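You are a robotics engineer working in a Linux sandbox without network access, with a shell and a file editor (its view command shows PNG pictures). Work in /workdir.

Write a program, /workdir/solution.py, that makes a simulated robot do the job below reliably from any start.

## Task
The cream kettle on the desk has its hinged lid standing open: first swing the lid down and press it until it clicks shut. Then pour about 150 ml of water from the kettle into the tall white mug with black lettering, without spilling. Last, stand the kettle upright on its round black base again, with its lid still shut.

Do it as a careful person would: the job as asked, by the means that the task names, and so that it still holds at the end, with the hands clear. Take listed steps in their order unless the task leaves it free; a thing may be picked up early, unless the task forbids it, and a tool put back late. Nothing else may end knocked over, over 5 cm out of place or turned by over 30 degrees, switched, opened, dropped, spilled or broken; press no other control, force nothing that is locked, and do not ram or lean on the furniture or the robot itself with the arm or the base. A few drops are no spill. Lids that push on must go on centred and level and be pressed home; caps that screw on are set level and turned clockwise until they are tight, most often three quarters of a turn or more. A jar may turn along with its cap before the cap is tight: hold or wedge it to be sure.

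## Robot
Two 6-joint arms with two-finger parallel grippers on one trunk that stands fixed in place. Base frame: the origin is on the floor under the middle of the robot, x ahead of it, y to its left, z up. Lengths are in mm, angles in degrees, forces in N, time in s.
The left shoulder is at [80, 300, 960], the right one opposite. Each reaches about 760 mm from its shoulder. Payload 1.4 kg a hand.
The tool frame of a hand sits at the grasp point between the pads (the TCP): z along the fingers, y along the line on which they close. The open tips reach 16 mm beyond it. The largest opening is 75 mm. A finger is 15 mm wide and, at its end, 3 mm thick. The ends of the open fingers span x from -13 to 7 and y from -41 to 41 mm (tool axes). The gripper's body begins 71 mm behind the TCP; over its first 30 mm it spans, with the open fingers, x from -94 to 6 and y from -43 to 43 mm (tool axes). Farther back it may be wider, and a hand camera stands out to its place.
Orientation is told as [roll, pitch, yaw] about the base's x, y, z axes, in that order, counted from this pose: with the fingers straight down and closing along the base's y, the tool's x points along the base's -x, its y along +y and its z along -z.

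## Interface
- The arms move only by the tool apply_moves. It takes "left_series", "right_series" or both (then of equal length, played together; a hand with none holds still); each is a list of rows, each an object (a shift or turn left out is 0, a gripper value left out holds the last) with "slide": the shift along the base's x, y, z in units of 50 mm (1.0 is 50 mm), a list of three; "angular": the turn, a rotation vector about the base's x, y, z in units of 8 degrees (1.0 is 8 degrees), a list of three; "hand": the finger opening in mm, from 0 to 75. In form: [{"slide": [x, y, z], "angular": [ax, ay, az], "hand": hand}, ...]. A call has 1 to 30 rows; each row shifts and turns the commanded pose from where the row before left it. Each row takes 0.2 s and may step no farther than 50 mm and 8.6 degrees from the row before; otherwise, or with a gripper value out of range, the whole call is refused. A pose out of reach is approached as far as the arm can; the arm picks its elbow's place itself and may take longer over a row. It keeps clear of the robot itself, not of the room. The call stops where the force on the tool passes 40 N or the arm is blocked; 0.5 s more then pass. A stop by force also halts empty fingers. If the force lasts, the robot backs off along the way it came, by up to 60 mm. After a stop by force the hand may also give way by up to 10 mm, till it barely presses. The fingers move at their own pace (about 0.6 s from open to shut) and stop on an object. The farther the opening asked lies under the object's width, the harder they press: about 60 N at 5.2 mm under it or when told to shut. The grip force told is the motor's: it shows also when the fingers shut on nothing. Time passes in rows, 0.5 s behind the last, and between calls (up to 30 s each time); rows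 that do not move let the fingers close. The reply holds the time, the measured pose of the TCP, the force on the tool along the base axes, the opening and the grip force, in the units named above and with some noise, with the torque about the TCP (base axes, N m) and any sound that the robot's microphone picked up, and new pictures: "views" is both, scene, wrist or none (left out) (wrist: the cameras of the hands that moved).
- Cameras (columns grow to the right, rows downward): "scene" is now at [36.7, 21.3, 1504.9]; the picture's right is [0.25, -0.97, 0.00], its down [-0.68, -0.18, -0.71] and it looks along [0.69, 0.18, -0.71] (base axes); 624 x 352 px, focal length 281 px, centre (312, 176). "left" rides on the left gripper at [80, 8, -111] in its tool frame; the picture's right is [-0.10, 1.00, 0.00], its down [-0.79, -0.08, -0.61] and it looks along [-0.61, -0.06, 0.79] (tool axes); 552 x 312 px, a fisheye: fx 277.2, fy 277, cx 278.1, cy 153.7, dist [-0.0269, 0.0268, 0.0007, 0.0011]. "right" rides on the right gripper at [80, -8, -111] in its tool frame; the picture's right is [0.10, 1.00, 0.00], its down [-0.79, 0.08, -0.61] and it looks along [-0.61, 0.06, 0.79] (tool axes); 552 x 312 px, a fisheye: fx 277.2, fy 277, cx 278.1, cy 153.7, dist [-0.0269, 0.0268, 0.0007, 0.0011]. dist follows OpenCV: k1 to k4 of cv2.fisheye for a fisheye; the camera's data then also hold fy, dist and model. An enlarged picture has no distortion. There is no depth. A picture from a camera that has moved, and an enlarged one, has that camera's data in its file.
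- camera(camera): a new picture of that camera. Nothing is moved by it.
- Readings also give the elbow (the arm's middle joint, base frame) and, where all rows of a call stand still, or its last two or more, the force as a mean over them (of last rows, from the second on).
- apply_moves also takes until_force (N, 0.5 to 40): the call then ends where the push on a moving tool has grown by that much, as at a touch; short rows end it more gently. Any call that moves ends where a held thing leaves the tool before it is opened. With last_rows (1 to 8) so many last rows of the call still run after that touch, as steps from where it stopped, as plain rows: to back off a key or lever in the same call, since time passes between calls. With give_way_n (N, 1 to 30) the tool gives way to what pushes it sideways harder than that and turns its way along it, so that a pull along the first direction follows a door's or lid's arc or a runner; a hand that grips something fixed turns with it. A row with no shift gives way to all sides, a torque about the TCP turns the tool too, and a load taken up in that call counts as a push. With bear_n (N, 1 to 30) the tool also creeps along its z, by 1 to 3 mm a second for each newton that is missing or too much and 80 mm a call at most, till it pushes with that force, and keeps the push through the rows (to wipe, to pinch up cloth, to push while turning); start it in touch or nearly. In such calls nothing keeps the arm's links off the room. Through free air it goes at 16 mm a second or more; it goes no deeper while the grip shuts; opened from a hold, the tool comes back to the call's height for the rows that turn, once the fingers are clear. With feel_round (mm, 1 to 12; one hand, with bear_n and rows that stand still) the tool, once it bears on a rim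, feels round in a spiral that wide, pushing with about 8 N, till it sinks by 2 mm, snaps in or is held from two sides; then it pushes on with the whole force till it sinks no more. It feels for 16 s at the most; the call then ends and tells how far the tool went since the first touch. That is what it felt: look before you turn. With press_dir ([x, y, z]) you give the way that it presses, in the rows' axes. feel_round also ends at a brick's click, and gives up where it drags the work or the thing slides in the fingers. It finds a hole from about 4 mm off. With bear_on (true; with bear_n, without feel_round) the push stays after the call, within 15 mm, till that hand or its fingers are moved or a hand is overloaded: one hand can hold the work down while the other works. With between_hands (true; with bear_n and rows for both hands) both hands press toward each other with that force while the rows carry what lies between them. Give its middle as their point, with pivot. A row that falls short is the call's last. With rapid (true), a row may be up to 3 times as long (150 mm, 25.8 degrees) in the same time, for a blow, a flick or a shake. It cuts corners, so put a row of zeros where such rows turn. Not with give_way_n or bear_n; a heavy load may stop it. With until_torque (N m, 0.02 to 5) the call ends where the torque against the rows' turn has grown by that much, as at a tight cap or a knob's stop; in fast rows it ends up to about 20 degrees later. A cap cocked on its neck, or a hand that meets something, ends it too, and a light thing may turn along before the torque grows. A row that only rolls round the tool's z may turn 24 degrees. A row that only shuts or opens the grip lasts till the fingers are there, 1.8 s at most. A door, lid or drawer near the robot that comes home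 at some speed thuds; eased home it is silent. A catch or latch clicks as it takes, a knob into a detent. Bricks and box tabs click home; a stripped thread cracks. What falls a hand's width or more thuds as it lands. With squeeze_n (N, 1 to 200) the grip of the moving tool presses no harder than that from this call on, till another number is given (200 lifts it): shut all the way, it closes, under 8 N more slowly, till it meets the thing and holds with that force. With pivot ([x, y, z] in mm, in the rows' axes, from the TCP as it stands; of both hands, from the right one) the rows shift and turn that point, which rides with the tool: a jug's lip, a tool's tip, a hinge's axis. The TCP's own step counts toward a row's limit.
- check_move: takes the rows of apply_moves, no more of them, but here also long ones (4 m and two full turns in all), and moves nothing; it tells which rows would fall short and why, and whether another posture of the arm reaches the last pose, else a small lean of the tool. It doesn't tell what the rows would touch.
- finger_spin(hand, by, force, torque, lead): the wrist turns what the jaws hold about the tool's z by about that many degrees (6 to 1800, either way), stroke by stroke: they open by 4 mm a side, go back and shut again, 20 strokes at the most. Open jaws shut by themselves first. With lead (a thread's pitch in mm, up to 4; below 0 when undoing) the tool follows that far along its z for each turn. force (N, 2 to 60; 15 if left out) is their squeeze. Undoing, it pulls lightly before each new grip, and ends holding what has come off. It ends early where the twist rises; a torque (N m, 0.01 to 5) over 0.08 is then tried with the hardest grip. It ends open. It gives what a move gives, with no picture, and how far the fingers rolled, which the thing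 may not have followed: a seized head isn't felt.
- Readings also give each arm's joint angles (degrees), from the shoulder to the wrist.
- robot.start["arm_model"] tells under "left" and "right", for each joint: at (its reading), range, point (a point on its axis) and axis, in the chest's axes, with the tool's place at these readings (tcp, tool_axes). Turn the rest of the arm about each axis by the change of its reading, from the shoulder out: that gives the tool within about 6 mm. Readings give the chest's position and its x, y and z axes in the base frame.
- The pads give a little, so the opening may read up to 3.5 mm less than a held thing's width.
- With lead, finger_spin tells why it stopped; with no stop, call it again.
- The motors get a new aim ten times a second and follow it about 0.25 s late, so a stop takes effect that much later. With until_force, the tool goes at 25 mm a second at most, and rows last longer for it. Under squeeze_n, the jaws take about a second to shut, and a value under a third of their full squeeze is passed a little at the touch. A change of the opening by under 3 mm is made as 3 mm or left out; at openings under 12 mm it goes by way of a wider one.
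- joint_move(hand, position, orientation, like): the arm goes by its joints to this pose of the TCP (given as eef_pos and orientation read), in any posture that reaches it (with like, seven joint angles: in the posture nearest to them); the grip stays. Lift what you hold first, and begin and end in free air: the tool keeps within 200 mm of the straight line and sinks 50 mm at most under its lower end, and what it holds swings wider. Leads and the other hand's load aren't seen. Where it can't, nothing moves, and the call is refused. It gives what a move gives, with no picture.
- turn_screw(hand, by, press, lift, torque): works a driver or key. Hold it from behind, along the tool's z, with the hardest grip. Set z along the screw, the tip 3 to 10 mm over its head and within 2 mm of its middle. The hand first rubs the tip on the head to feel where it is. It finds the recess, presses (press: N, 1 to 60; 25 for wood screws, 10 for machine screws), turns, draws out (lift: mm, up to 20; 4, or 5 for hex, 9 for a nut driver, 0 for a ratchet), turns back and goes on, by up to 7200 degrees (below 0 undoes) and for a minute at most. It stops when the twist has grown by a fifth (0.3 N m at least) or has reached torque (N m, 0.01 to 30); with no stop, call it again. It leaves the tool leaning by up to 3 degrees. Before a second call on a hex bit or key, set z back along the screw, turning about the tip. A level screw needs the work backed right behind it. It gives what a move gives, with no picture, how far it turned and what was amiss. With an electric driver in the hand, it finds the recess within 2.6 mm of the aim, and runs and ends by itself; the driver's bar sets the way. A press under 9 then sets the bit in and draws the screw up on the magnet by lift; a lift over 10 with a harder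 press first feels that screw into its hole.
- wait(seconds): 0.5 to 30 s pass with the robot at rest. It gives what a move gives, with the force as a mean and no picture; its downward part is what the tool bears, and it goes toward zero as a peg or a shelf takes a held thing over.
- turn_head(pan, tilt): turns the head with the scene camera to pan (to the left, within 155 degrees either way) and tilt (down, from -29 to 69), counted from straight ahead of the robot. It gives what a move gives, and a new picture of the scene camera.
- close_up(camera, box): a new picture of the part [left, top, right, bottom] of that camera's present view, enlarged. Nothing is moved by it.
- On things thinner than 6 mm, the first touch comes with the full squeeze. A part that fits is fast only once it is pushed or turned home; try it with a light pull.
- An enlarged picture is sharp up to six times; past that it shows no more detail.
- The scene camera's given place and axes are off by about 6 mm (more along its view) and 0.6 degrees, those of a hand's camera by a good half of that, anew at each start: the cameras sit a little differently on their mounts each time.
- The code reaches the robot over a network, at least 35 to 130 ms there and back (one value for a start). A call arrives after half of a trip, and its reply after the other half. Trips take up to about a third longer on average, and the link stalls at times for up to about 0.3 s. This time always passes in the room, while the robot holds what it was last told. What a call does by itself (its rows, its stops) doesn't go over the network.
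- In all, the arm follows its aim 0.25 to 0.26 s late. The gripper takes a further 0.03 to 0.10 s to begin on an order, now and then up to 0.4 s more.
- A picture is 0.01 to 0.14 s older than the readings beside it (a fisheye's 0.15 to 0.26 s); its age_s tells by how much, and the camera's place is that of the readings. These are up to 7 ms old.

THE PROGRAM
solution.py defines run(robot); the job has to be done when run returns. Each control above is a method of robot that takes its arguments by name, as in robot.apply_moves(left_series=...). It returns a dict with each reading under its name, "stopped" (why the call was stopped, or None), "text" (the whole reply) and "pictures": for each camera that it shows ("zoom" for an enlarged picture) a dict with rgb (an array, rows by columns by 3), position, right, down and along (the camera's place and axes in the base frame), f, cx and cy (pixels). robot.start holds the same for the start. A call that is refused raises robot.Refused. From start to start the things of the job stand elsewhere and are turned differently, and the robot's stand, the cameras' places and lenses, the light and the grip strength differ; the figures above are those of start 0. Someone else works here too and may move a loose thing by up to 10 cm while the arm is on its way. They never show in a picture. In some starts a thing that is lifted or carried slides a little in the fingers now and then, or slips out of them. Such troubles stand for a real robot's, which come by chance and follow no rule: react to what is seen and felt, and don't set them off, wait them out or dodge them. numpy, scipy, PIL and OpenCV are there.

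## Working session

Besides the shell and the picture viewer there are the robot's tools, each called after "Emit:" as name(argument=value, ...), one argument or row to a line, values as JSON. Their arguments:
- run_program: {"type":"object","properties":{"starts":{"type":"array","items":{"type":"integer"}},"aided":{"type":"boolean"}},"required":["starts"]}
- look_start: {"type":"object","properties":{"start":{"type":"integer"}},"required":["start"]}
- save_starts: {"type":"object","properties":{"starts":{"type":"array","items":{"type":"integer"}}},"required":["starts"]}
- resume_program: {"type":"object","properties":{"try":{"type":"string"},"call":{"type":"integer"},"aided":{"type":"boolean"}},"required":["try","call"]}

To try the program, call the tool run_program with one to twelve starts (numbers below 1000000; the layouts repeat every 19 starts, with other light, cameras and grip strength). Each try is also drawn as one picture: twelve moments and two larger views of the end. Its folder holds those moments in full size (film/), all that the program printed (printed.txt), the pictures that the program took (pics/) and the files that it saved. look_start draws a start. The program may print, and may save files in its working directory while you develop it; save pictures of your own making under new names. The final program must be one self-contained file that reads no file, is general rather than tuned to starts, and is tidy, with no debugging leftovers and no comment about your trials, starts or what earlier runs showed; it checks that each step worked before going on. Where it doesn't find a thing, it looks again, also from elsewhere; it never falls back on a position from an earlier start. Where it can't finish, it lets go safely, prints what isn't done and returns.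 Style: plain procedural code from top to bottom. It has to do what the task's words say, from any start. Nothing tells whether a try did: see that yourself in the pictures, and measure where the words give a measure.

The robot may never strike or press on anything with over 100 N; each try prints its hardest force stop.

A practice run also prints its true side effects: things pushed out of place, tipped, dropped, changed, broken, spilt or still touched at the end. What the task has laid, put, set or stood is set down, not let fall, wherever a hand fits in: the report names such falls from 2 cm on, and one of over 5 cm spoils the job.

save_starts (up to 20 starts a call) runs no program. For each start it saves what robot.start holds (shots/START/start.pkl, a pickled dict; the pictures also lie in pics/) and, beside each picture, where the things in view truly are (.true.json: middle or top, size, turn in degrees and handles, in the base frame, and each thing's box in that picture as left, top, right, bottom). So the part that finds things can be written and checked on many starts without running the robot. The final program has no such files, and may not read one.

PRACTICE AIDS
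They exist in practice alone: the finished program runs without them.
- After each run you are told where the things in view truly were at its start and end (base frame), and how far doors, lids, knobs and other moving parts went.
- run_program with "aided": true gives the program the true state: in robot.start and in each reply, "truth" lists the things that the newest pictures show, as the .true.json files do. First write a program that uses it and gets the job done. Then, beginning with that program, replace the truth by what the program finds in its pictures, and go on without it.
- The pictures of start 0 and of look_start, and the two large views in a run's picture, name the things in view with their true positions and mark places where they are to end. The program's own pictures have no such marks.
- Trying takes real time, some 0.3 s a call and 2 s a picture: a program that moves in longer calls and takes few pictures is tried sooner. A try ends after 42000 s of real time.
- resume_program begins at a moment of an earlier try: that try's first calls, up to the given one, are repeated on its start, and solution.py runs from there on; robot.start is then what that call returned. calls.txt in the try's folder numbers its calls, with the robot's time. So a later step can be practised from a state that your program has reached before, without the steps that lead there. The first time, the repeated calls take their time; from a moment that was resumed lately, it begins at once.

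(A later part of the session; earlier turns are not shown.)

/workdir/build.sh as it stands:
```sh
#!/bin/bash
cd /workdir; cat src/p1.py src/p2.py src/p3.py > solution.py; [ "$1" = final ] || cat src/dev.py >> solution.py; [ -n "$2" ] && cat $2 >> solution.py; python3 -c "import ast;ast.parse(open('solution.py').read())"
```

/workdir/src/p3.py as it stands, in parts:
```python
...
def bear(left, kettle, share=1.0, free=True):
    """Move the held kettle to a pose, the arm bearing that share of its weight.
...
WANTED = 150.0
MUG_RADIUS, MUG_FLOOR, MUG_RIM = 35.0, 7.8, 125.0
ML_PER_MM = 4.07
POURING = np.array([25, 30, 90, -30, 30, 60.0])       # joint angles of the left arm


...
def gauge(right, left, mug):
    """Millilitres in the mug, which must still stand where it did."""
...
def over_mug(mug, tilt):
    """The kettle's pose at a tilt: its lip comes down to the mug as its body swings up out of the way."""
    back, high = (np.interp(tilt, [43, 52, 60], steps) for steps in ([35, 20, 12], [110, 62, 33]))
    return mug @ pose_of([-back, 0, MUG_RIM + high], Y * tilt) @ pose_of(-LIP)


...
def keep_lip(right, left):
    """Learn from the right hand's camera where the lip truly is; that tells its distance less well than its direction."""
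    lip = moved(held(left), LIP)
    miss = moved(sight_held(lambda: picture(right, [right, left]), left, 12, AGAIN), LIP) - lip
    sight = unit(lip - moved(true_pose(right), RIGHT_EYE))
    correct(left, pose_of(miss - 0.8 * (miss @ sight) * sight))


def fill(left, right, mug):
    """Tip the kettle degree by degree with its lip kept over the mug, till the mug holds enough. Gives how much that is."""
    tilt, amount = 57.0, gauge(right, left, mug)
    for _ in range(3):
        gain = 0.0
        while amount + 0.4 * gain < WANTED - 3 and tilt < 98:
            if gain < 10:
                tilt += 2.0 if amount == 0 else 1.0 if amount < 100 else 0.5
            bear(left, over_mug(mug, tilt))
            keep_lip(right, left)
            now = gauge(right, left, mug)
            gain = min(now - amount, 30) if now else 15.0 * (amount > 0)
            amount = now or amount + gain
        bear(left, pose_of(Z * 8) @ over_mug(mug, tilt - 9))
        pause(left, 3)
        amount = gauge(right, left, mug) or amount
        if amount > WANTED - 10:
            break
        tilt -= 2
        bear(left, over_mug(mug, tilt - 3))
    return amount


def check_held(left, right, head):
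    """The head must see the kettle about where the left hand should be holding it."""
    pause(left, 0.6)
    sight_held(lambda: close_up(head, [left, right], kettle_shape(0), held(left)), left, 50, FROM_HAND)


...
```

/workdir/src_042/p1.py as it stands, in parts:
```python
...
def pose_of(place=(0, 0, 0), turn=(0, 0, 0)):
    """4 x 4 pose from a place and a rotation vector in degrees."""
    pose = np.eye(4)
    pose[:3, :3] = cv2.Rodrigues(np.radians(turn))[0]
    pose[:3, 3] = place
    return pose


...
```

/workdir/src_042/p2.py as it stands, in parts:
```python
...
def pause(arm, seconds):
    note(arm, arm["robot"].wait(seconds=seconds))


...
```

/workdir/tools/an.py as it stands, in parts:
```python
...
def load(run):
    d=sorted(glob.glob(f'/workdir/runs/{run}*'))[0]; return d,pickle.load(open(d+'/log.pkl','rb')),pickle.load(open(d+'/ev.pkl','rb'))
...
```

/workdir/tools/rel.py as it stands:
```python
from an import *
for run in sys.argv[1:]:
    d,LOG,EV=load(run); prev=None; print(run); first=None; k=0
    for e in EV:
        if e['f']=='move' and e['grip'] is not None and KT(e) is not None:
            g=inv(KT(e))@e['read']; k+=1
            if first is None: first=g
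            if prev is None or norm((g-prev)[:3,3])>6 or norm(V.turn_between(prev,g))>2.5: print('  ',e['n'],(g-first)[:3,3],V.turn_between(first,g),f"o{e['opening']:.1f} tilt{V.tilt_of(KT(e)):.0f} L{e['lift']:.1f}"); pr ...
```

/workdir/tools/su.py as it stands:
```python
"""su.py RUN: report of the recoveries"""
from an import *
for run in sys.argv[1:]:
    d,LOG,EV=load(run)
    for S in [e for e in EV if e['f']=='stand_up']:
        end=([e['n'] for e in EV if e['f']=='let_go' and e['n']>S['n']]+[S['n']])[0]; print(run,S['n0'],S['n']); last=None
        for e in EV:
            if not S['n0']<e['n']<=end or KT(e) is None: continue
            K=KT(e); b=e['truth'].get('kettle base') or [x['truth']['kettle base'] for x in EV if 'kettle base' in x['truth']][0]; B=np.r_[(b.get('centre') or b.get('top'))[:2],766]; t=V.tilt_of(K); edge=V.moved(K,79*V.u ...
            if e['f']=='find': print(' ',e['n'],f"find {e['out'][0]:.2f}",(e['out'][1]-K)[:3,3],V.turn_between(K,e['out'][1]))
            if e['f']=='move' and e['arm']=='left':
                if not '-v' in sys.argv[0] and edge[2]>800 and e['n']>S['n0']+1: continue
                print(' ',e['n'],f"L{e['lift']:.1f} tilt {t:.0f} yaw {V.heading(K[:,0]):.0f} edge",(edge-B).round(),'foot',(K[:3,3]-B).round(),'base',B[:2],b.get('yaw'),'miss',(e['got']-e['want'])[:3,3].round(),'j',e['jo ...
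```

```bash
cd /workdir/tools; python3 rel.py 049_start9 | cut -c1-120 | tail -9; python3 - <<'E'
from an import *
d,LOG,EV=load('049_start9')
for e in EV:
    if e['f']=='refused': print(e['n'],np.array(e['kw']['position']),np.array(e['kw']['like']),e['kw']['hand'], LOG[e['n']-1].get('left_joint angles'))
E
python3 an.py 049_start9 f 153 215 | cut -c1-170; python3 su.py 049_start9 | cut -c1-160
```

```text
   157 [2.4 3.3 2.7] [-5.5 -2.9 17.1] o20.0 tilt32 L10.7
   168 [6.2 2.3 9.6] [-6.1 -3.1 18. ] o20.0 tilt10 L10.6
   170 [10.2  3.2 12. ] [-7.  -0.  17.9] o20.0 tilt10 L11.2
   174 [9.6 2.7 6.1] [-6.4  0.5 18. ] o20.0 tilt8 L2.3
   176 [9.8 3.3 4.2] [-4.   1.2 18.5] o20.2 tilt5 L0.0
   203 [0.1 0.7 2.5] [-0.3  0.4 -1.6] o19.8 tilt1 L5.5
   211 [-0.9  3.1  1.9] [ 0.8 -2.1 -2. ] o19.8 tilt2 L10.7
   220 [5.1 1.9 5.4] [-0.5  0.  -1.2] o19.8 tilt1 L10.5
   232 [-0.1  1.3  1.8] [-0.1  0.  -1.6] o19.8 tilt1 L5.3
153 [ 574.9  163.9 1120.8] [  3.6  19.8   0.  117.4 -73.5  50.3  -5. ] left [3.7, 17.3, 0.0, 111.7, -18.2, 50.3, 5.8]
166 - 129.8 kettle 0 f=229 sc=0.66 cpu=0.32 vs guess [ 68.8 -80.   40.4] [ 51.6  -1.4 -61.6] vs truth [ 1.8  5.7 -6.6] [-0.4  0.   0.4]
167 - 129.8 kettle 0 f=916 sc=0.62 cpu=0.51 vs guess [ 56.8 -81.5  48.8] [ 52.6  -2.5 -61.1] vs truth [-10.3   4.4   1.7] [-0.1 -1.4  0.4]
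190 find 152.3 kettle 0 f=229 sc=0.63 cpu=1.08 vs guess [196.3 342.    0.9] [-0.   0.1 29.8] vs truth [-7.4  6.   0.7] [ -0.1  -0.  163.9]
190 find 152.3 kettle 82.0 f=229 sc=0.52 cpu=0.95 vs guess [195.9 342.5   0.1] [-0.3 -0.1 -1.2] vs truth [-7.8  6.5 -0.1] [ -0.5   0.2 132.9]
191 find 152.3 kettle 0 f=1034 sc=0.70 cpu=0.27 vs guess [ 0.2 -1.7  0.6] [   0.7   -0.4 -133.6] vs truth [-7.4  4.2  0.5] [-0.1 -0.5  0.5]
191 find 152.3 kettle 82.0 f=1034 sc=0.53 cpu=0.26 vs guess [ 2.  -1.4 -1.3] [   0.1   -0.1 -133.5] vs truth [-5.5  4.5 -1.5] [-0.1  0.   0.6]
195 take 159.1 kettle 0 f=277 sc=0.65 cpu=0.28 vs guess [  7.7 -18.4  55.6] [-1.8 -3.2 -3.8] vs truth [  0.3 -14.2  26.1] [-2.  -3.7 -3.3]
198 take 161.9 kettle 0 f=277 sc=0.67 cpu=0.15 vs guess [-13.4   6.6  13.2] [ 1.9 -0.3  3. ] vs truth [-12.8   6.6   7.5] [ 1.8 -0.9  3.5]
214 put_ 176.7 base None f=229 sc=0.70 cpu=0.05 vs guess [ 5.2  0.4 -0.1] [-0.   0.1  0. ] vs truth [-2.   4.1 -0.1] [-0.   0.1  0. ]
215 put_ 176.7 base None f=1701 sc=0.62 cpu=0.05 vs guess [-3.1 -1.4  0.5] [-0. -0. -0.] vs truth [-5.1  2.7  0.5] [-0. -0. -0.]
049_start9 156 179
  157 L10.7 tilt 32 yaw 34 edge [-21. 150.  12.] foot [-87. 154.  55.] base [651.  85.] -135.0 miss [-0.  1. -9.] j [-17.  51.   4.]
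  166 find 0.66 [ 1.6  5.  -6.8] [-0.4  0.   0.4]
  167 find 0.62 [-7.8  4.2  1.6] [-0.1 -1.4  0.4]
  172 L11.3 tilt 10 yaw 45 edge [ 62. -49.   7.] foot [ 2.  1. 20.] base [651.  85.] -135.0 miss [-0. -0.  0.] j [-58.  96.  -1.]
  173 L6.8 tilt 10 yaw 45 edge [ 62. -47.  -2.] foot [ 1.  1. 12.] base [651.  85.] -135.0 miss [-1. -0. -1.] j [-58.  95.  -1.]
  174 L2.3 tilt 8 yaw 45 edge [ 64. -47.  -1.] foot [ 2.  1. 10.] base [651.  85.] -135.0 miss [ 1. -2. -2.] j [-61.  96.  -0.]
  175 L0.0 tilt 7 yaw 45 edge [ 65. -45.  -1.] foot [2. 1. 8.] base [651.  85.] -135.0 miss [ 1. -1. -2.] j [-63.  96.   0.]
  176 L0.0 tilt 5 yaw 44 edge [ 62. -50.  -0.] foot [3. 2. 7.] base [651.  85.] -135.0 miss [ 1. -2. -1.] j [-64.  96.   0.]
  177 L0.0 tilt 5 yaw 44 edge [ 61. -49.  -0.] foot [2. 3. 6.] base [651.  85.] -135.0 miss [ 1. -3.  1.] j [-65.  95.   0.]
  178 L0.0 tilt 4 yaw 44 edge [ 58. -51.   0.] foot [1. 3. 5.] base [651.  85.] -135.0 miss [ 1. -4.  2.] j [-67.  95.   0.]
  179 L0.0 tilt 4 yaw 44 edge [ 58. -51.   0.] foot [1. 3. 5.] base [651.  85.] -135.0 miss [ 1. -4.  2.] j [-67.  95.   0.]
  180 L0.0 tilt 4 yaw 44 edge [ 69. -36.  -0.] foot [0. 3. 5.] base [651.  85.] -135.0 miss [0. 0. 1.] j [-68.  96.   1.]
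  182 L0.0 tilt 0 yaw 46 edge [-63. -43.  -0.] foot [3. 1. 0.] base [651.  85.] -135.0 miss [ -1.   2. -17.] j [-63.  96.   2.]
  183 L0.0 tilt 0 yaw 46 edge [-63. -43.  -0.] foot [3. 1. 0.] base [651.  85.] -135.0 miss [ -1.   1. -12.] j [-59.  96.   2.]
  184 L0.0 tilt 0 yaw 46 edge [-63. -43.  -0.] foot [3. 1. 0.] base [651.  85.] -135.0 miss [ -2.   1. -10.] j [-53.  96.   2.]
  185 L0.0 tilt 0 yaw 46 edge [-63. -43.  -0.] foot [3. 1. 0.] base [651.  85.] -135.0 miss [-1.  1. -6.] j [-17.  96.   5.]<string>:108: RuntimeWarning: Mean of empty slice.
numpy/_core/_methods.py:144: RuntimeWarning: invalid value encountered in scalar divide
  ret = ret.dtype.type(ret / rcount)
```

View /workdir/runs/049_start9/film.png

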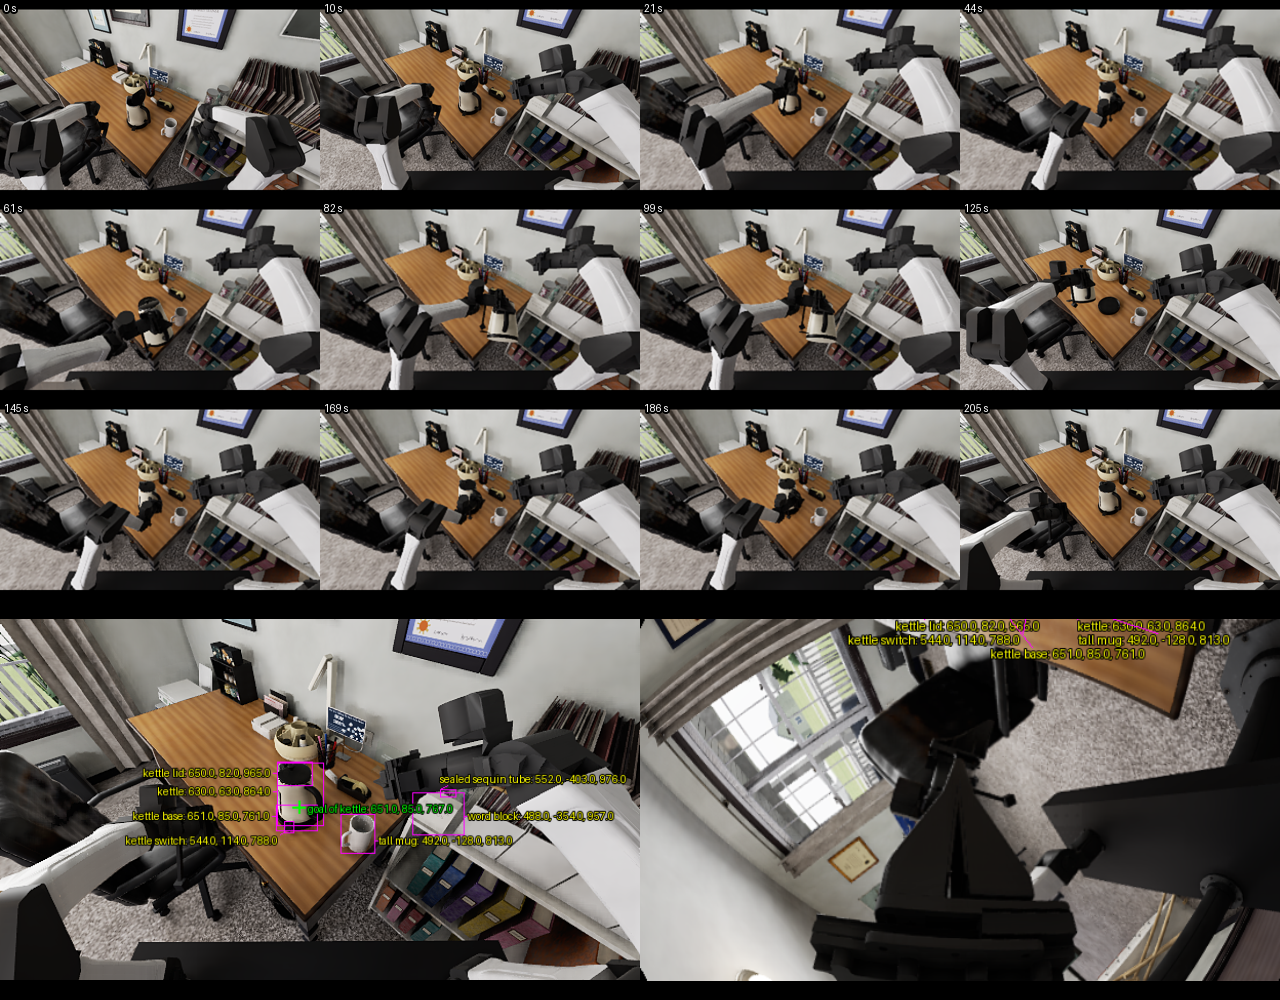

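```bash
cd /workdir; ./build.sh final; cp solution.py final_050.py; cp -r src src_050; diff final_042.py solution.py; grep -n -i -E "pickle|open\(|truth|start [0-9]|trial|debug" solution.py
```

```text
547c547,550
<         move(left, kettle @ tip_at([20, 27, 203], dip), lift=-force, at=FINGERTIP, free=False)
---
>         try:
>             move(left, kettle @ tip_at([20, 27, 203], dip), lift=-force, at=FINGERTIP, free=False)
>         except Stuck:      # the jolt of the latch can stop the arm; the click tells whether it took
>             break
```

Emit:
run_program(
  starts=[1006,1007,1008,1009,1010,1011],
)

```text
start 1006: the program ran to its end; ended at 131 s after 177 calls; force stops 0; side effects: none; picture: runs/050_start1006/film.png
truly, at the start (base frame, mm): kettle lid middle [578.0, 153.0, 1022.0], turned to 81.7 degrees (shut 0.0, open 82.0); kettle middle [593.0, 169.0, 864.0], turned -135.0 degrees; tall mug middle [501.0, -75.0, 813.0], turned 42.0 degrees; kettle switch middle [508.0, 220.0, 788.0], turned to 0.0 degrees (shut 0.0, open 14.0); word block middle [453.0, -247.0, 957.0], turned -135.0 degrees; sequin jar middle [516.0, -297.0, 983.0], turned -135.0 degrees; sealed sequin tube middle [516.0, -297.0, 976.0], turned -135.0 degrees; kettle base middle [615.0, 191.0, 761.0], turned -135.0 degrees; sequin jar lid middle [516.0, -297.0, 1062.0], turned -135.0 degrees; sequin jar middle [544.0, -382.0, 983.0], turned -135.0 degrees; sealed sequin tube middle [544.0, -382.0, 976.0], turned -135.0 degrees; paper holder middle [477.0, -463.0, 1025.0], turned -135.0 degrees; banded paper bundle middle [506.0, -433.0, 1063.0], turned -135.0 degrees; banded paper bundle middle [486.0, -453.0, 1063.0], turned -135.0 degrees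; sequin jar lid middle [544.0, -382.0, 1062.0], turned -135.0 degrees; banded paper bundle middle [467.0, -472.0, 1063.0], turned -135.0 degrees
truly, at the end (base frame, mm): kettle lid middle [614.0, 188.0, 965.0], turned to -0.0 degrees (shut 0.0, open 82.0); kettle middle [594.0, 169.0, 864.0], turned -135.0 degrees; tall mug middle [501.0, -75.0, 813.0], turned 42.0 degrees; kettle switch middle [508.0, 220.0, 788.0], turned to 0.0 degrees (shut 0.0, open 14.0); sequin jar lid middle [516.0, -297.0, 1062.0], turned -135.0 degrees; sequin jar lid middle [544.0, -382.0, 1062.0], turned -135.0 degrees; sealed sequin tube middle [516.0, -297.0, 976.0], turned -135.0 degrees; sequin jar middle [516.0, -297.0, 983.0], turned -135.0 degrees; word block middle [453.0, -247.0, 957.0], turned -135.0 degrees; kettle base middle [615.0, 191.0, 761.0], turned -135.0 degrees; banded paper bundle middle [506.0, -433.0, 1063.0], turned -135.0 degrees; banded paper bundle middle [486.0, -453.0, 1063.0], turned -135.0 degrees; sealed sequin tube middle [544.0, -382.0, 976.0], turned -135.0 degrees; sequin jar middle [544.0, -382.0, 983.0], turned -135.0 degrees; banded paper bundle middle [467.0, -472.0, 1063.0], turned -135.0 degrees; banded paper bundle middle [447.0, -492.0, 1063.0], turned -135.0 degrees
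truly, parts that move: kettle lid turns from 0 (shut) to 82 (open) degrees: 81.7 at the start, -0 to 81.7 on the way, -0 at the end; kettle switch turns from 0 (shut) to 14 (open) degrees: 0 at the start, 0 to 0 on the way, 0 at the end
The mug holds about 164 ml.

start 1007: the program ran to its end; ended at 133 s after 189 calls; force stops 0; side effects: none; picture: runs/050_start1007/film.png
truly, at the start (base frame, mm): kettle lid middle [578.0, 82.0, 1022.0], turned to 81.7 degrees (shut 0.0, open 82.0); kettle middle [593.0, 98.0, 864.0], turned -135.0 degrees; tall mug middle [548.0, -165.0, 813.0], turned -65.0 degrees; word block middle [453.0, -318.0, 957.0], turned -135.0 degrees; kettle switch middle [508.0, 149.0, 788.0], turned to 0.0 degrees (shut 0.0, open 14.0); sequin jar middle [516.0, -368.0, 983.0], turned -135.0 degrees; sealed sequin tube middle [516.0, -368.0, 976.0], turned -135.0 degrees; kettle base middle [615.0, 120.0, 761.0], turned -135.0 degrees; sequin jar lid middle [516.0, -368.0, 1062.0], turned -135.0 degrees; sequin jar middle [544.0, -453.0, 983.0], turned -135.0 degrees; sealed sequin tube middle [544.0, -453.0, 976.0], turned -135.0 degrees; desk top right drawer middle [566.0, 125.0, 636.0], slid to 0.0 (shut 0.0, open 330.0); sequin jar lid middle [544.0, -453.0, 1062.0], turned -135.0 degrees; paper holder middle [477.0, -534.0, 1025.0], turned -135.0 degrees; banded paper bundle middle [506.0, -503.0, 1063.0], turned -135.0 degrees; banded paper bundle middle [486.0, -523.0, 1063.0], turned -135.0 degrees
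truly, at the end (base frame, mm): kettle lid middle [613.0, 118.0, 965.0], turned to -0.0 degrees (shut 0.0, open 82.0); kettle middle [593.0, 98.0, 864.0], turned -134.0 degrees; tall mug middle [548.0, -165.0, 813.0], turned -65.0 degrees; sequin jar lid middle [516.0, -368.0, 1062.0], turned -135.0 degrees; kettle switch middle [507.0, 147.0, 788.0], turned to 0.0 degrees (shut 0.0, open 14.0); sequin jar lid middle [544.0, -453.0, 1062.0], turned -135.0 degrees; sealed sequin tube middle [516.0, -368.0, 976.0], turned -135.0 degrees; sequin jar middle [516.0, -368.0, 983.0], turned -135.0 degrees; word block middle [453.0, -318.0, 957.0], turned -135.0 degrees; kettle base middle [615.0, 120.0, 761.0], turned -135.0 degrees; banded paper bundle middle [506.0, -503.0, 1063.0], turned -135.0 degrees; banded paper bundle middle [486.0, -523.0, 1063.0], turned -135.0 degrees; sealed sequin tube middle [544.0, -453.0, 976.0], turned -135.0 degrees; sequin jar middle [544.0, -453.0, 983.0], turned -135.0 degrees; banded paper bundle middle [467.0, -543.0, 1063.0], turned -135.0 degrees; blue-bordered plaque middle [882.0, -373.0, 1375.0], turned -135.0 degrees
truly, parts that move: kettle lid turns from 0 (shut) to 82 (open) degrees: 81.7 at the start, -0 to 81.7 on the way, -0 at the end; kettle switch turns from 0 (shut) to 14 (open) degrees: 0 at the start, 0 to 0 on the way, 0 at the end; desk top right drawer slides from 0 (shut) to 330 (open) mm: 0 at the start, 0 to 0 on the way, 0 at the end
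The mug holds about 166 ml.

start 1008: the program ran to its end; ended at 274 s after 330 calls; force stops 0; side effects: none; picture: runs/050_start1008/film.png
truly, at the start (base frame, mm): kettle lid middle [613.0, 47.0, 1022.0], turned to 81.7 degrees (shut 0.0, open 82.0); kettle middle [628.0, 63.0, 864.0], turned -135.0 degrees; tall mug middle [574.0, -197.0, 813.0], turned -119.0 degrees; word block middle [488.0, -354.0, 957.0], turned -135.0 degrees; kettle switch middle [543.0, 114.0, 788.0], turned to 0.0 degrees (shut 0.0, open 14.0); sequin jar middle [552.0, -403.0, 983.0], turned -135.0 degrees; sealed sequin tube middle [552.0, -403.0, 976.0], turned -135.0 degrees; sequin jar lid middle [552.0, -403.0, 1062.0], turned -135.0 degrees; sequin jar middle [580.0, -488.0, 983.0], turned -135.0 degrees; sealed sequin tube middle [580.0, -488.0, 976.0], turned -135.0 degrees; kettle base middle [651.0, 85.0, 761.0], turned -135.0 degrees; paper holder middle [513.0, -569.0, 1025.0], turned -135.0 degrees; sequin jar lid middle [580.0, -488.0, 1062.0], turned -135.0 degrees; banded paper bundle middle [542.0, -539.0, 1063.0], turned -135.0 degrees; banded paper bundle middle [522.0, -559.0, 1063.0], turned -135.0 degrees; banded paper bundle middle [502.0, -578.0, 1063.0], turned -135.0 degrees
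truly, at the end (base frame, mm): kettle lid middle [651.0, 82.0, 965.0], turned to -0.0 degrees (shut 0.0, open 82.0); kettle middle [630.0, 63.0, 864.0], turned -136.0 degrees; tall mug middle [574.0, -197.0, 813.0], turned -119.0 degrees; sequin jar lid middle [552.0, -403.0, 1062.0], turned -135.0 degrees; kettle switch middle [546.0, 115.0, 788.0], turned to 0.0 degrees (shut 0.0, open 14.0); sequin jar lid middle [580.0, -488.0, 1062.0], turned -135.0 degrees; sealed sequin tube middle [552.0, -403.0, 976.0], turned -135.0 degrees; sequin jar middle [552.0, -403.0, 983.0], turned -135.0 degrees; word block middle [488.0, -354.0, 957.0], turned -135.0 degrees; banded paper bundle middle [542.0, -539.0, 1063.0], turned -135.0 degrees; sealed sequin tube middle [580.0, -488.0, 976.0], turned -135.0 degrees; sequin jar middle [580.0, -488.0, 983.0], turned -135.0 degrees; banded paper bundle middle [522.0, -559.0, 1063.0], turned -135.0 degrees; blue-bordered plaque middle [918.0, -409.0, 1375.0], turned -135.0 degrees; banded paper bundle middle [502.0, -578.0, 1063.0], turned -135.0 degrees; kettle base middle [651.0, 85.0, 761.0], turned -135.0 degrees
truly, parts that move: kettle lid turns from 0 (shut) to 82 (open) degrees: 81.7 at the start, -0 to 81.7 on the way, -0 at the end; kettle switch turns from 0 (shut) to 14 (open) degrees: 0 at the start, 0 to 0 on the way, 0 at the end; desk top right drawer slides from 0 (shut) to 330 (open) mm: 0 at the start, 0 to 0 on the way, 0 at the end; desk bottom right drawer slides from 0 (shut) to 330 (open) mm: 0 at the start, 0 to 0 on the way, 0 at the end
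Trouble: the kettle slipped in the fingers.
Trouble: the kettle slipped in the fingers.
The mug holds about 164 ml.

start 1009: the program ran to its end; ended at 153 s after 202 calls; force stops 0; side effects: none; picture: runs/050_start1009/film.png
truly, at the start (base frame, mm): kettle lid middle [613.0, 47.0, 1022.0], turned to 81.7 degrees (shut 0.0, open 82.0); kettle middle [628.0, 63.0, 864.0], turned -135.0 degrees; tall mug middle [522.0, -141.0, 813.0], turned -148.0 degrees; word block middle [488.0, -354.0, 957.0], turned -135.0 degrees; kettle switch middle [543.0, 114.0, 788.0], turned to 0.0 degrees (shut 0.0, open 14.0); sequin jar middle [552.0, -403.0, 983.0], turned -135.0 degrees; sealed sequin tube middle [552.0, -403.0, 976.0], turned -135.0 degrees; sequin jar lid middle [552.0, -403.0, 1062.0], turned -135.0 degrees; sequin jar middle [580.0, -488.0, 983.0], turned -135.0 degrees; sealed sequin tube middle [580.0, -488.0, 976.0], turned -135.0 degrees; kettle base middle [651.0, 85.0, 761.0], turned -135.0 degrees; paper holder middle [513.0, -569.0, 1025.0], turned -135.0 degrees; sequin jar lid middle [580.0, -488.0, 1062.0], turned -135.0 degrees; banded paper bundle middle [542.0, -539.0, 1063.0], turned -135.0 degrees; banded paper bundle middle [522.0, -559.0, 1063.0], turned -135.0 degrees; desk top right drawer middle [601.0, 90.0, 636.0], slid to 0.0 (shut 0.0, open 330.0)
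truly, at the end (base frame, mm): kettle lid middle [648.0, 80.0, 965.0], turned to -0.0 degrees (shut 0.0, open 82.0); kettle middle [628.0, 60.0, 864.0], turned -135.0 degrees; tall mug middle [522.0, -141.0, 813.0], turned -148.0 degrees; sequin jar lid middle [552.0, -403.0, 1062.0], turned -135.0 degrees; kettle switch middle [542.0, 111.0, 788.0], turned to 0.0 degrees (shut 0.0, open 14.0); word block middle [488.0, -354.0, 957.0], turned -135.0 degrees; sealed sequin tube middle [552.0, -403.0, 976.0], turned -135.0 degrees; sequin jar middle [552.0, -403.0, 983.0], turned -135.0 degrees; sequin jar lid middle [580.0, -488.0, 1062.0], turned -135.0 degrees; banded paper bundle middle [542.0, -539.0, 1063.0], turned -135.0 degrees; sealed sequin tube middle [580.0, -488.0, 976.0], turned -135.0 degrees; sequin jar middle [580.0, -488.0, 983.0], turned -135.0 degrees; kettle base middle [650.0, 85.0, 761.0], turned -135.0 degrees; banded paper bundle middle [522.0, -559.0, 1063.0], turned -135.0 degrees; banded paper bundle middle [502.0, -578.0, 1063.0], turned -135.0 degrees; blue-bordered plaque middle [918.0, -409.0, 1375.0], turned -135.0 degrees
truly, parts that move: kettle lid turns from 0 (shut) to 82 (open) degrees: 81.7 at the start, -0 to 81.7 on the way, -0 at the end; kettle switch turns from 0 (shut) to 14 (open) degrees: 0 at the start, 0 to 0 on the way, 0 at the end; desk top right drawer slides from 0 (shut) to 330 (open) mm: 0 at the start, 0 to 0 on the way, 0 at the end
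The mug holds about 151 ml.

start 1010: the program ran to its end; ended at 138 s after 192 calls; force stops 0; side effects: none; picture: runs/050_start1010/film.png
truly, at the start (base frame, mm): kettle lid middle [578.0, 82.0, 1022.0], turned to 81.7 degrees (shut 0.0, open 82.0); kettle middle [593.0, 98.0, 864.0], turned -135.0 degrees; tall mug middle [553.0, -166.0, 813.0], turned -15.0 degrees; word block middle [453.0, -318.0, 957.0], turned -135.0 degrees; kettle switch middle [508.0, 149.0, 788.0], turned to 0.0 degrees (shut 0.0, open 14.0); sequin jar middle [516.0, -368.0, 983.0], turned -135.0 degrees; sealed sequin tube middle [516.0, -368.0, 976.0], turned -135.0 degrees; kettle base middle [615.0, 120.0, 761.0], turned -135.0 degrees; sequin jar lid middle [516.0, -368.0, 1062.0], turned -135.0 degrees; sequin jar middle [544.0, -453.0, 983.0], turned -135.0 degrees; sealed sequin tube middle [544.0, -453.0, 976.0], turned -135.0 degrees; desk top right drawer middle [566.0, 125.0, 636.0], slid to 0.0 (shut 0.0, open 330.0); sequin jar lid middle [544.0, -453.0, 1062.0], turned -135.0 degrees; paper holder middle [477.0, -534.0, 1025.0], turned -135.0 degrees; banded paper bundle middle [506.0, -503.0, 1063.0], turned -135.0 degrees; banded paper bundle middle [486.0, -523.0, 1063.0], turned -135.0 degrees
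truly, at the end (base frame, mm): kettle lid middle [617.0, 119.0, 965.0], turned to -0.0 degrees (shut 0.0, open 82.0); kettle middle [597.0, 99.0, 864.0], turned -134.0 degrees; tall mug middle [553.0, -166.0, 813.0], turned -15.0 degrees; sequin jar lid middle [516.0, -368.0, 1062.0], turned -135.0 degrees; kettle switch middle [511.0, 150.0, 788.0], turned to 0.0 degrees (shut 0.0, open 14.0); sequin jar lid middle [544.0, -453.0, 1062.0], turned -135.0 degrees; sealed sequin tube middle [516.0, -368.0, 976.0], turned -135.0 degrees; sequin jar middle [516.0, -368.0, 983.0], turned -135.0 degrees; word block middle [453.0, -318.0, 957.0], turned -135.0 degrees; banded paper bundle middle [506.0, -503.0, 1063.0], turned -135.0 degrees; sealed sequin tube middle [544.0, -453.0, 976.0], turned -135.0 degrees; sequin jar middle [544.0, -453.0, 983.0], turned -135.0 degrees; kettle base middle [615.0, 120.0, 761.0], turned -135.0 degrees; banded paper bundle middle [486.0, -523.0, 1063.0], turned -135.0 degrees; blue-bordered plaque middle [882.0, -373.0, 1375.0], turned -135.0 degrees; banded paper bundle middle [467.0, -543.0, 1063.0], turned -135.0 degrees
truly, parts that move: kettle lid turns from 0 (shut) to 82 (open) degrees: 81.7 at the start, -0 to 81.7 on the way, -0 at the end; kettle switch turns from 0 (shut) to 14 (open) degrees: 0 at the start, 0 to 0 on the way, 0 at the end; desk top right drawer slides from 0 (shut) to 330 (open) mm: 0 at the start, 0 to 0 on the way, 0 at the end
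The mug holds about 141 ml.

start 1011: the program ran to its end; ended at 159 s after 211 calls; force stops 0; side effects: none; picture: runs/050_start1011/film.png
truly, at the start (base frame, mm): kettle lid middle [613.0, 47.0, 1022.0], turned to 81.7 degrees (shut 0.0, open 82.0); kettle middle [628.0, 63.0, 864.0], turned -135.0 degrees; tall mug middle [481.0, -127.0, 813.0], turned 164.0 degrees; word block middle [488.0, -354.0, 957.0], turned -135.0 degrees; kettle switch middle [543.0, 114.0, 788.0], turned to 0.0 degrees (shut 0.0, open 14.0); sequin jar middle [552.0, -403.0, 983.0], turned -135.0 degrees; sealed sequin tube middle [552.0, -403.0, 976.0], turned -135.0 degrees; sequin jar lid middle [552.0, -403.0, 1062.0], turned -135.0 degrees; sequin jar middle [580.0, -488.0, 983.0], turned -135.0 degrees; sealed sequin tube middle [580.0, -488.0, 976.0], turned -135.0 degrees; kettle base middle [651.0, 85.0, 761.0], turned -135.0 degrees; paper holder middle [513.0, -569.0, 1025.0], turned -135.0 degrees; sequin jar lid middle [580.0, -488.0, 1062.0], turned -135.0 degrees; banded paper bundle middle [542.0, -539.0, 1063.0], turned -135.0 degrees; banded paper bundle middle [522.0, -559.0, 1063.0], turned -135.0 degrees; banded paper bundle middle [502.0, -578.0, 1063.0], turned -135.0 degrees
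truly, at the end (base frame, mm): kettle lid middle [652.0, 82.0, 965.0], turned to -0.0 degrees (shut 0.0, open 82.0); kettle middle [632.0, 62.0, 864.0], turned -135.0 degrees; tall mug middle [481.0, -127.0, 813.0], turned 164.0 degrees; sequin jar lid middle [552.0, -403.0, 1062.0], turned -135.0 degrees; kettle switch middle [547.0, 114.0, 788.0], turned to 0.0 degrees (shut 0.0, open 14.0); word block middle [488.0, -354.0, 957.0], turned -135.0 degrees; sealed sequin tube middle [552.0, -403.0, 976.0], turned -135.0 degrees; sequin jar middle [552.0, -403.0, 983.0], turned -135.0 degrees; sequin jar lid middle [580.0, -488.0, 1062.0], turned -135.0 degrees; banded paper bundle middle [542.0, -539.0, 1063.0], turned -135.0 degrees; kettle base middle [651.0, 85.0, 761.0], turned -135.0 degrees; sealed sequin tube middle [580.0, -488.0, 976.0], turned -135.0 degrees; sequin jar middle [580.0, -488.0, 983.0], turned -135.0 degrees; banded paper bundle middle [522.0, -559.0, 1063.0], turned -135.0 degrees; banded paper bundle middle [502.0, -578.0, 1063.0], turned -135.0 degrees; banded paper bundle middle [482.0, -598.0, 1063.0], turned -135.0 degrees
truly, parts that move: kettle lid turns from 0 (shut) to 82 (open) degrees: 81.7 at the start, -0 to 81.7 on the way, -0 at the end; kettle switch turns from 0 (shut) to 14 (open) degrees: 0 at the start, 0 to 0 on the way, 0 at the end; desk top right drawer slides from 0 (shut) to 330 (open) mm: 0 at the start, 0 to 0 on the way, 0 at the end
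The mug holds about 153 ml.
```

```bash
cd /workdir; awk '{printf "%s:%s ", $1, ($4=="joint_move"?"j":$4=="apply_moves"?"GRIP":$4=="camera"?"c":$4=="close_up"?"z":$4=="wait"?"w":"HEAD")}' runs/050_start1008/calls.txt | cut -d' ' -f30-205 | sed -E 's/[0-9]+:j /j/g'
```

```text
jjjjjjj37:GRIP j39:w 40:c jj43:w 44:c jjj48:GRIP jjjjj54:w j56:GRIP jjj60:HEAD jj63:w 64:c 65:z jjjjjjjjjjjjj79:GRIP jjjjjj86:GRIP 87:HEAD 88:c 89:z 90:HEAD 91:c 92:z j94:GRIP jjj98:w 99:c jj102:w 103:c jjj107:GRIP jjjjj113:w j115:GRIP jjj119:HEAD jj122:w 123:c 124:z jjjjjjjjjjjjj138:GRIP jjjjjj145:GRIP 146:HEAD 147:c 148:z 149:HEAD 150:c 151:z j153:GRIP jjj157:w 158:c j160:w 161:c jjj165:GRIP jjjjjj172:w 173:z jjjj178:w 179:z j181:w 182:c 183:z jjjj188:w 189:c 190:c 191:z j193:w 194:c j196:w 197:c j199:z j201:c 202:z j204:c 205:z
```

View /workdir/runs/050_start1008/film.png

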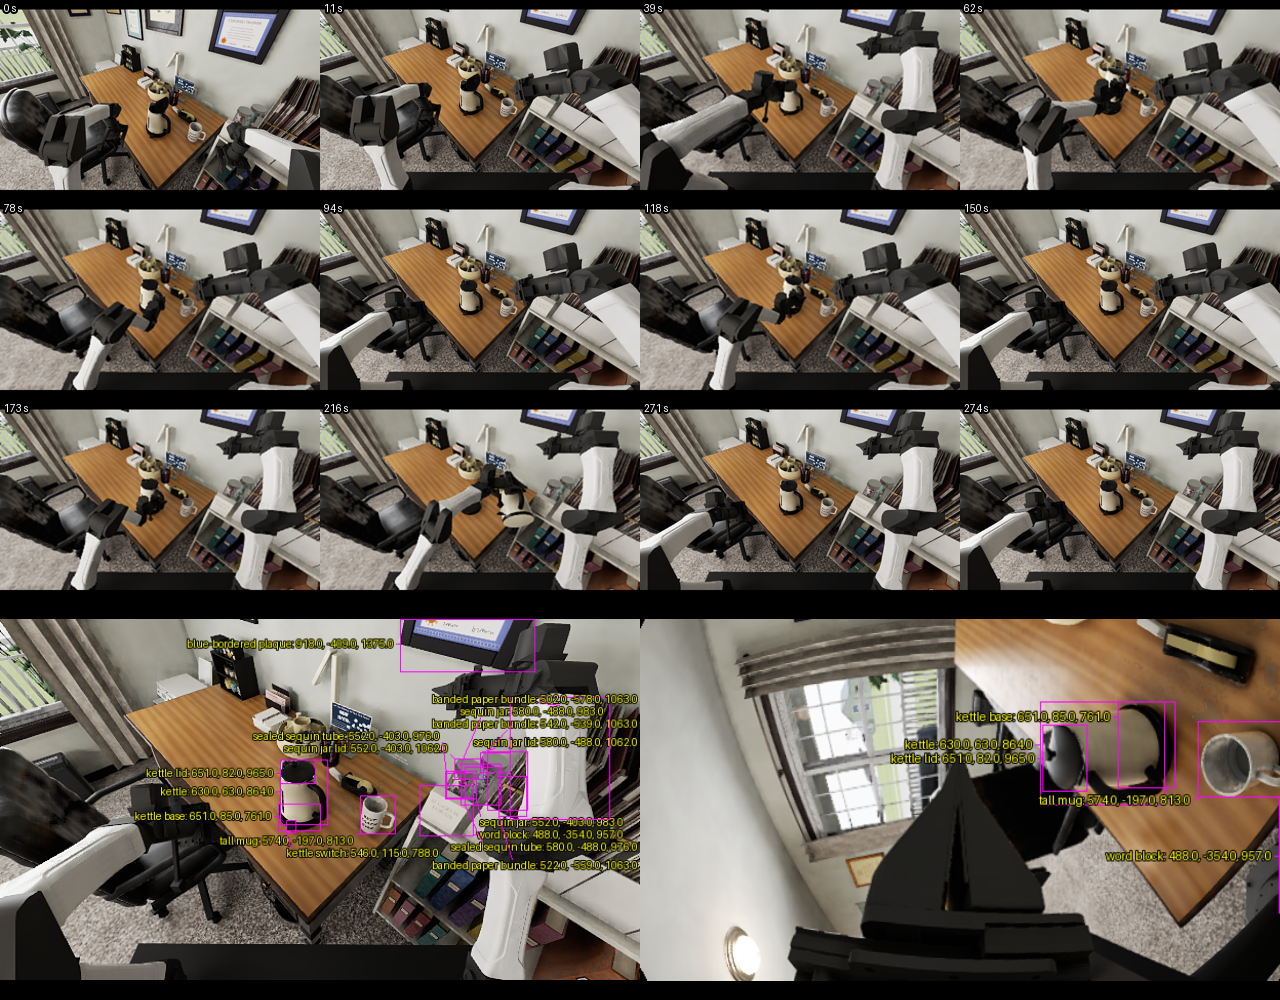

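```bash
cd /workdir; python3 - <<'E'
p=open('src/p3.py').read()
old=p[p.index('def fill('):p.index('def check_held')]
p=p.replace(old,'''def tip_to(left, right, mug, tilt):
    bear(left, over_mug(mug, tilt))
    keep_lip(right, left)


def stream(left, right, mug, tilt, amount):
    """Tip on degree by degree till the mug holds nearly enough. Gives the tilt and roughly the amount."""
    gain = 0.0
    while amount + 0.4 * gain < WANTED - 14 and tilt < EMPTY_TILT:
        if gain < 10:
            tilt += 2.0 if amount == 0 else 1.0 if amount < 100 else 0.5
        tip_to(left, right, mug, tilt)
        now = gauge(right, left, mug)
        gain = min(now - amount, 30) if now else 15.0 * (amount > 0)
        amount = now or amount + gain
    return tilt, amount


def fill(left, right, mug):
    """Pour in a stream, then add dash by dash, for only still water is gauged well. Gives how much the mug holds."""
    tilt, amount = 57.0, gauge(right, left, mug)
    for _ in range(10):
        before = amount
        if amount < WANTED - 30:
            tilt, amount = stream(left, right, mug, tilt, amount)
        else:
            tip_to(left, right, mug, tilt)
        bear(left, pose_of(Z * 8) @ over_mug(mug, tilt - 9))
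        pause(left, 3)
        amount = gauge(right, left, mug) or amount + 8
        if amount > WANTED - 6 or tilt >= EMPTY_TILT:
            break
        if amount - before < 4:
            tilt += 0.7
        bear(left, over_mug(mug, tilt - 3))
    return amount


''')
p=p.replace('''ML_PER_MM = 4.07
''','''ML_PER_MM = 4.07
EMPTY_TILT = 98.0                                     # by this tilt the kettle has run dry
''')
open('src/p3.py','w').write(p)
E
./build.sh; cd tools; python3 dry.py | grep -E "kettle-mug|j2|-ik"; cat pourrep.py | cut -c1-220
```

```text
-ik [(-20, 'park', 16), (0, 'back', 0), (0, 'back', 1)]
j2 [(22, 'pour', 5), (25, 'pour', 1), (25, 'pour', 8)]
kettle-mug [(10, 'pour', 4), (10, 'pour', 5), (10, 'pour', 13)]
from an import *
for run in sys.argv[1:]:
    d,LOG,EV=load(run); W=[e for e in EV if e['f']=='water']
    if not W: print(run,'no pour'); continue
    Rm=[e['out'] for e in EV if e['f'] in('sight_upright','sight_mug') and e['n']<W[0]['n'] and e['out'] is not None][-1]; MM=MT(W[0])
    lip=np.array([Rm[:3,:3].T@(V.moved(KT(e),V.LIP)-MM[:3,3]) for e in EV if e['f'] in('move',) and W[0]['n']<e['n']<W[-1]['n'] and V.tilt_of(KT(e))>70])
    F=[e for e in EV if e['f']=='find' and e['kind']=='kettle' and W[0]['n']<e['n']<W[-1]['n']]
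    err=np.array([V.moved(e['out'][1],V.LIP)-V.moved(KT(e),V.LIP)-(Rm-MM)[:3,3] for e in F]); ld=[e['load'] for e in EV if e['f']=='move' and e['grip'] is not None and e['n']<W[-1]['n']]
    print(run[4:],f'yaw {V.heading(Rm[:,0]):.0f} lip',lip.min(0).round(),lip.max(0).round(),'fit err',err.mean(0),err.std(0),f"sc {min(e['out'][0] for e in F):.2f} load {ld[9]:.1f}->{ld[-1]:.1f} press {-min(e['lift'] for
    print('    ',' '.join(f"{V.tilt_of(KT(e)):.0f}:{e['out']:.0f}" for e in W if e['out']>0 or e['n']>[x['n'] for x in W if x['out']>0][0]))
```

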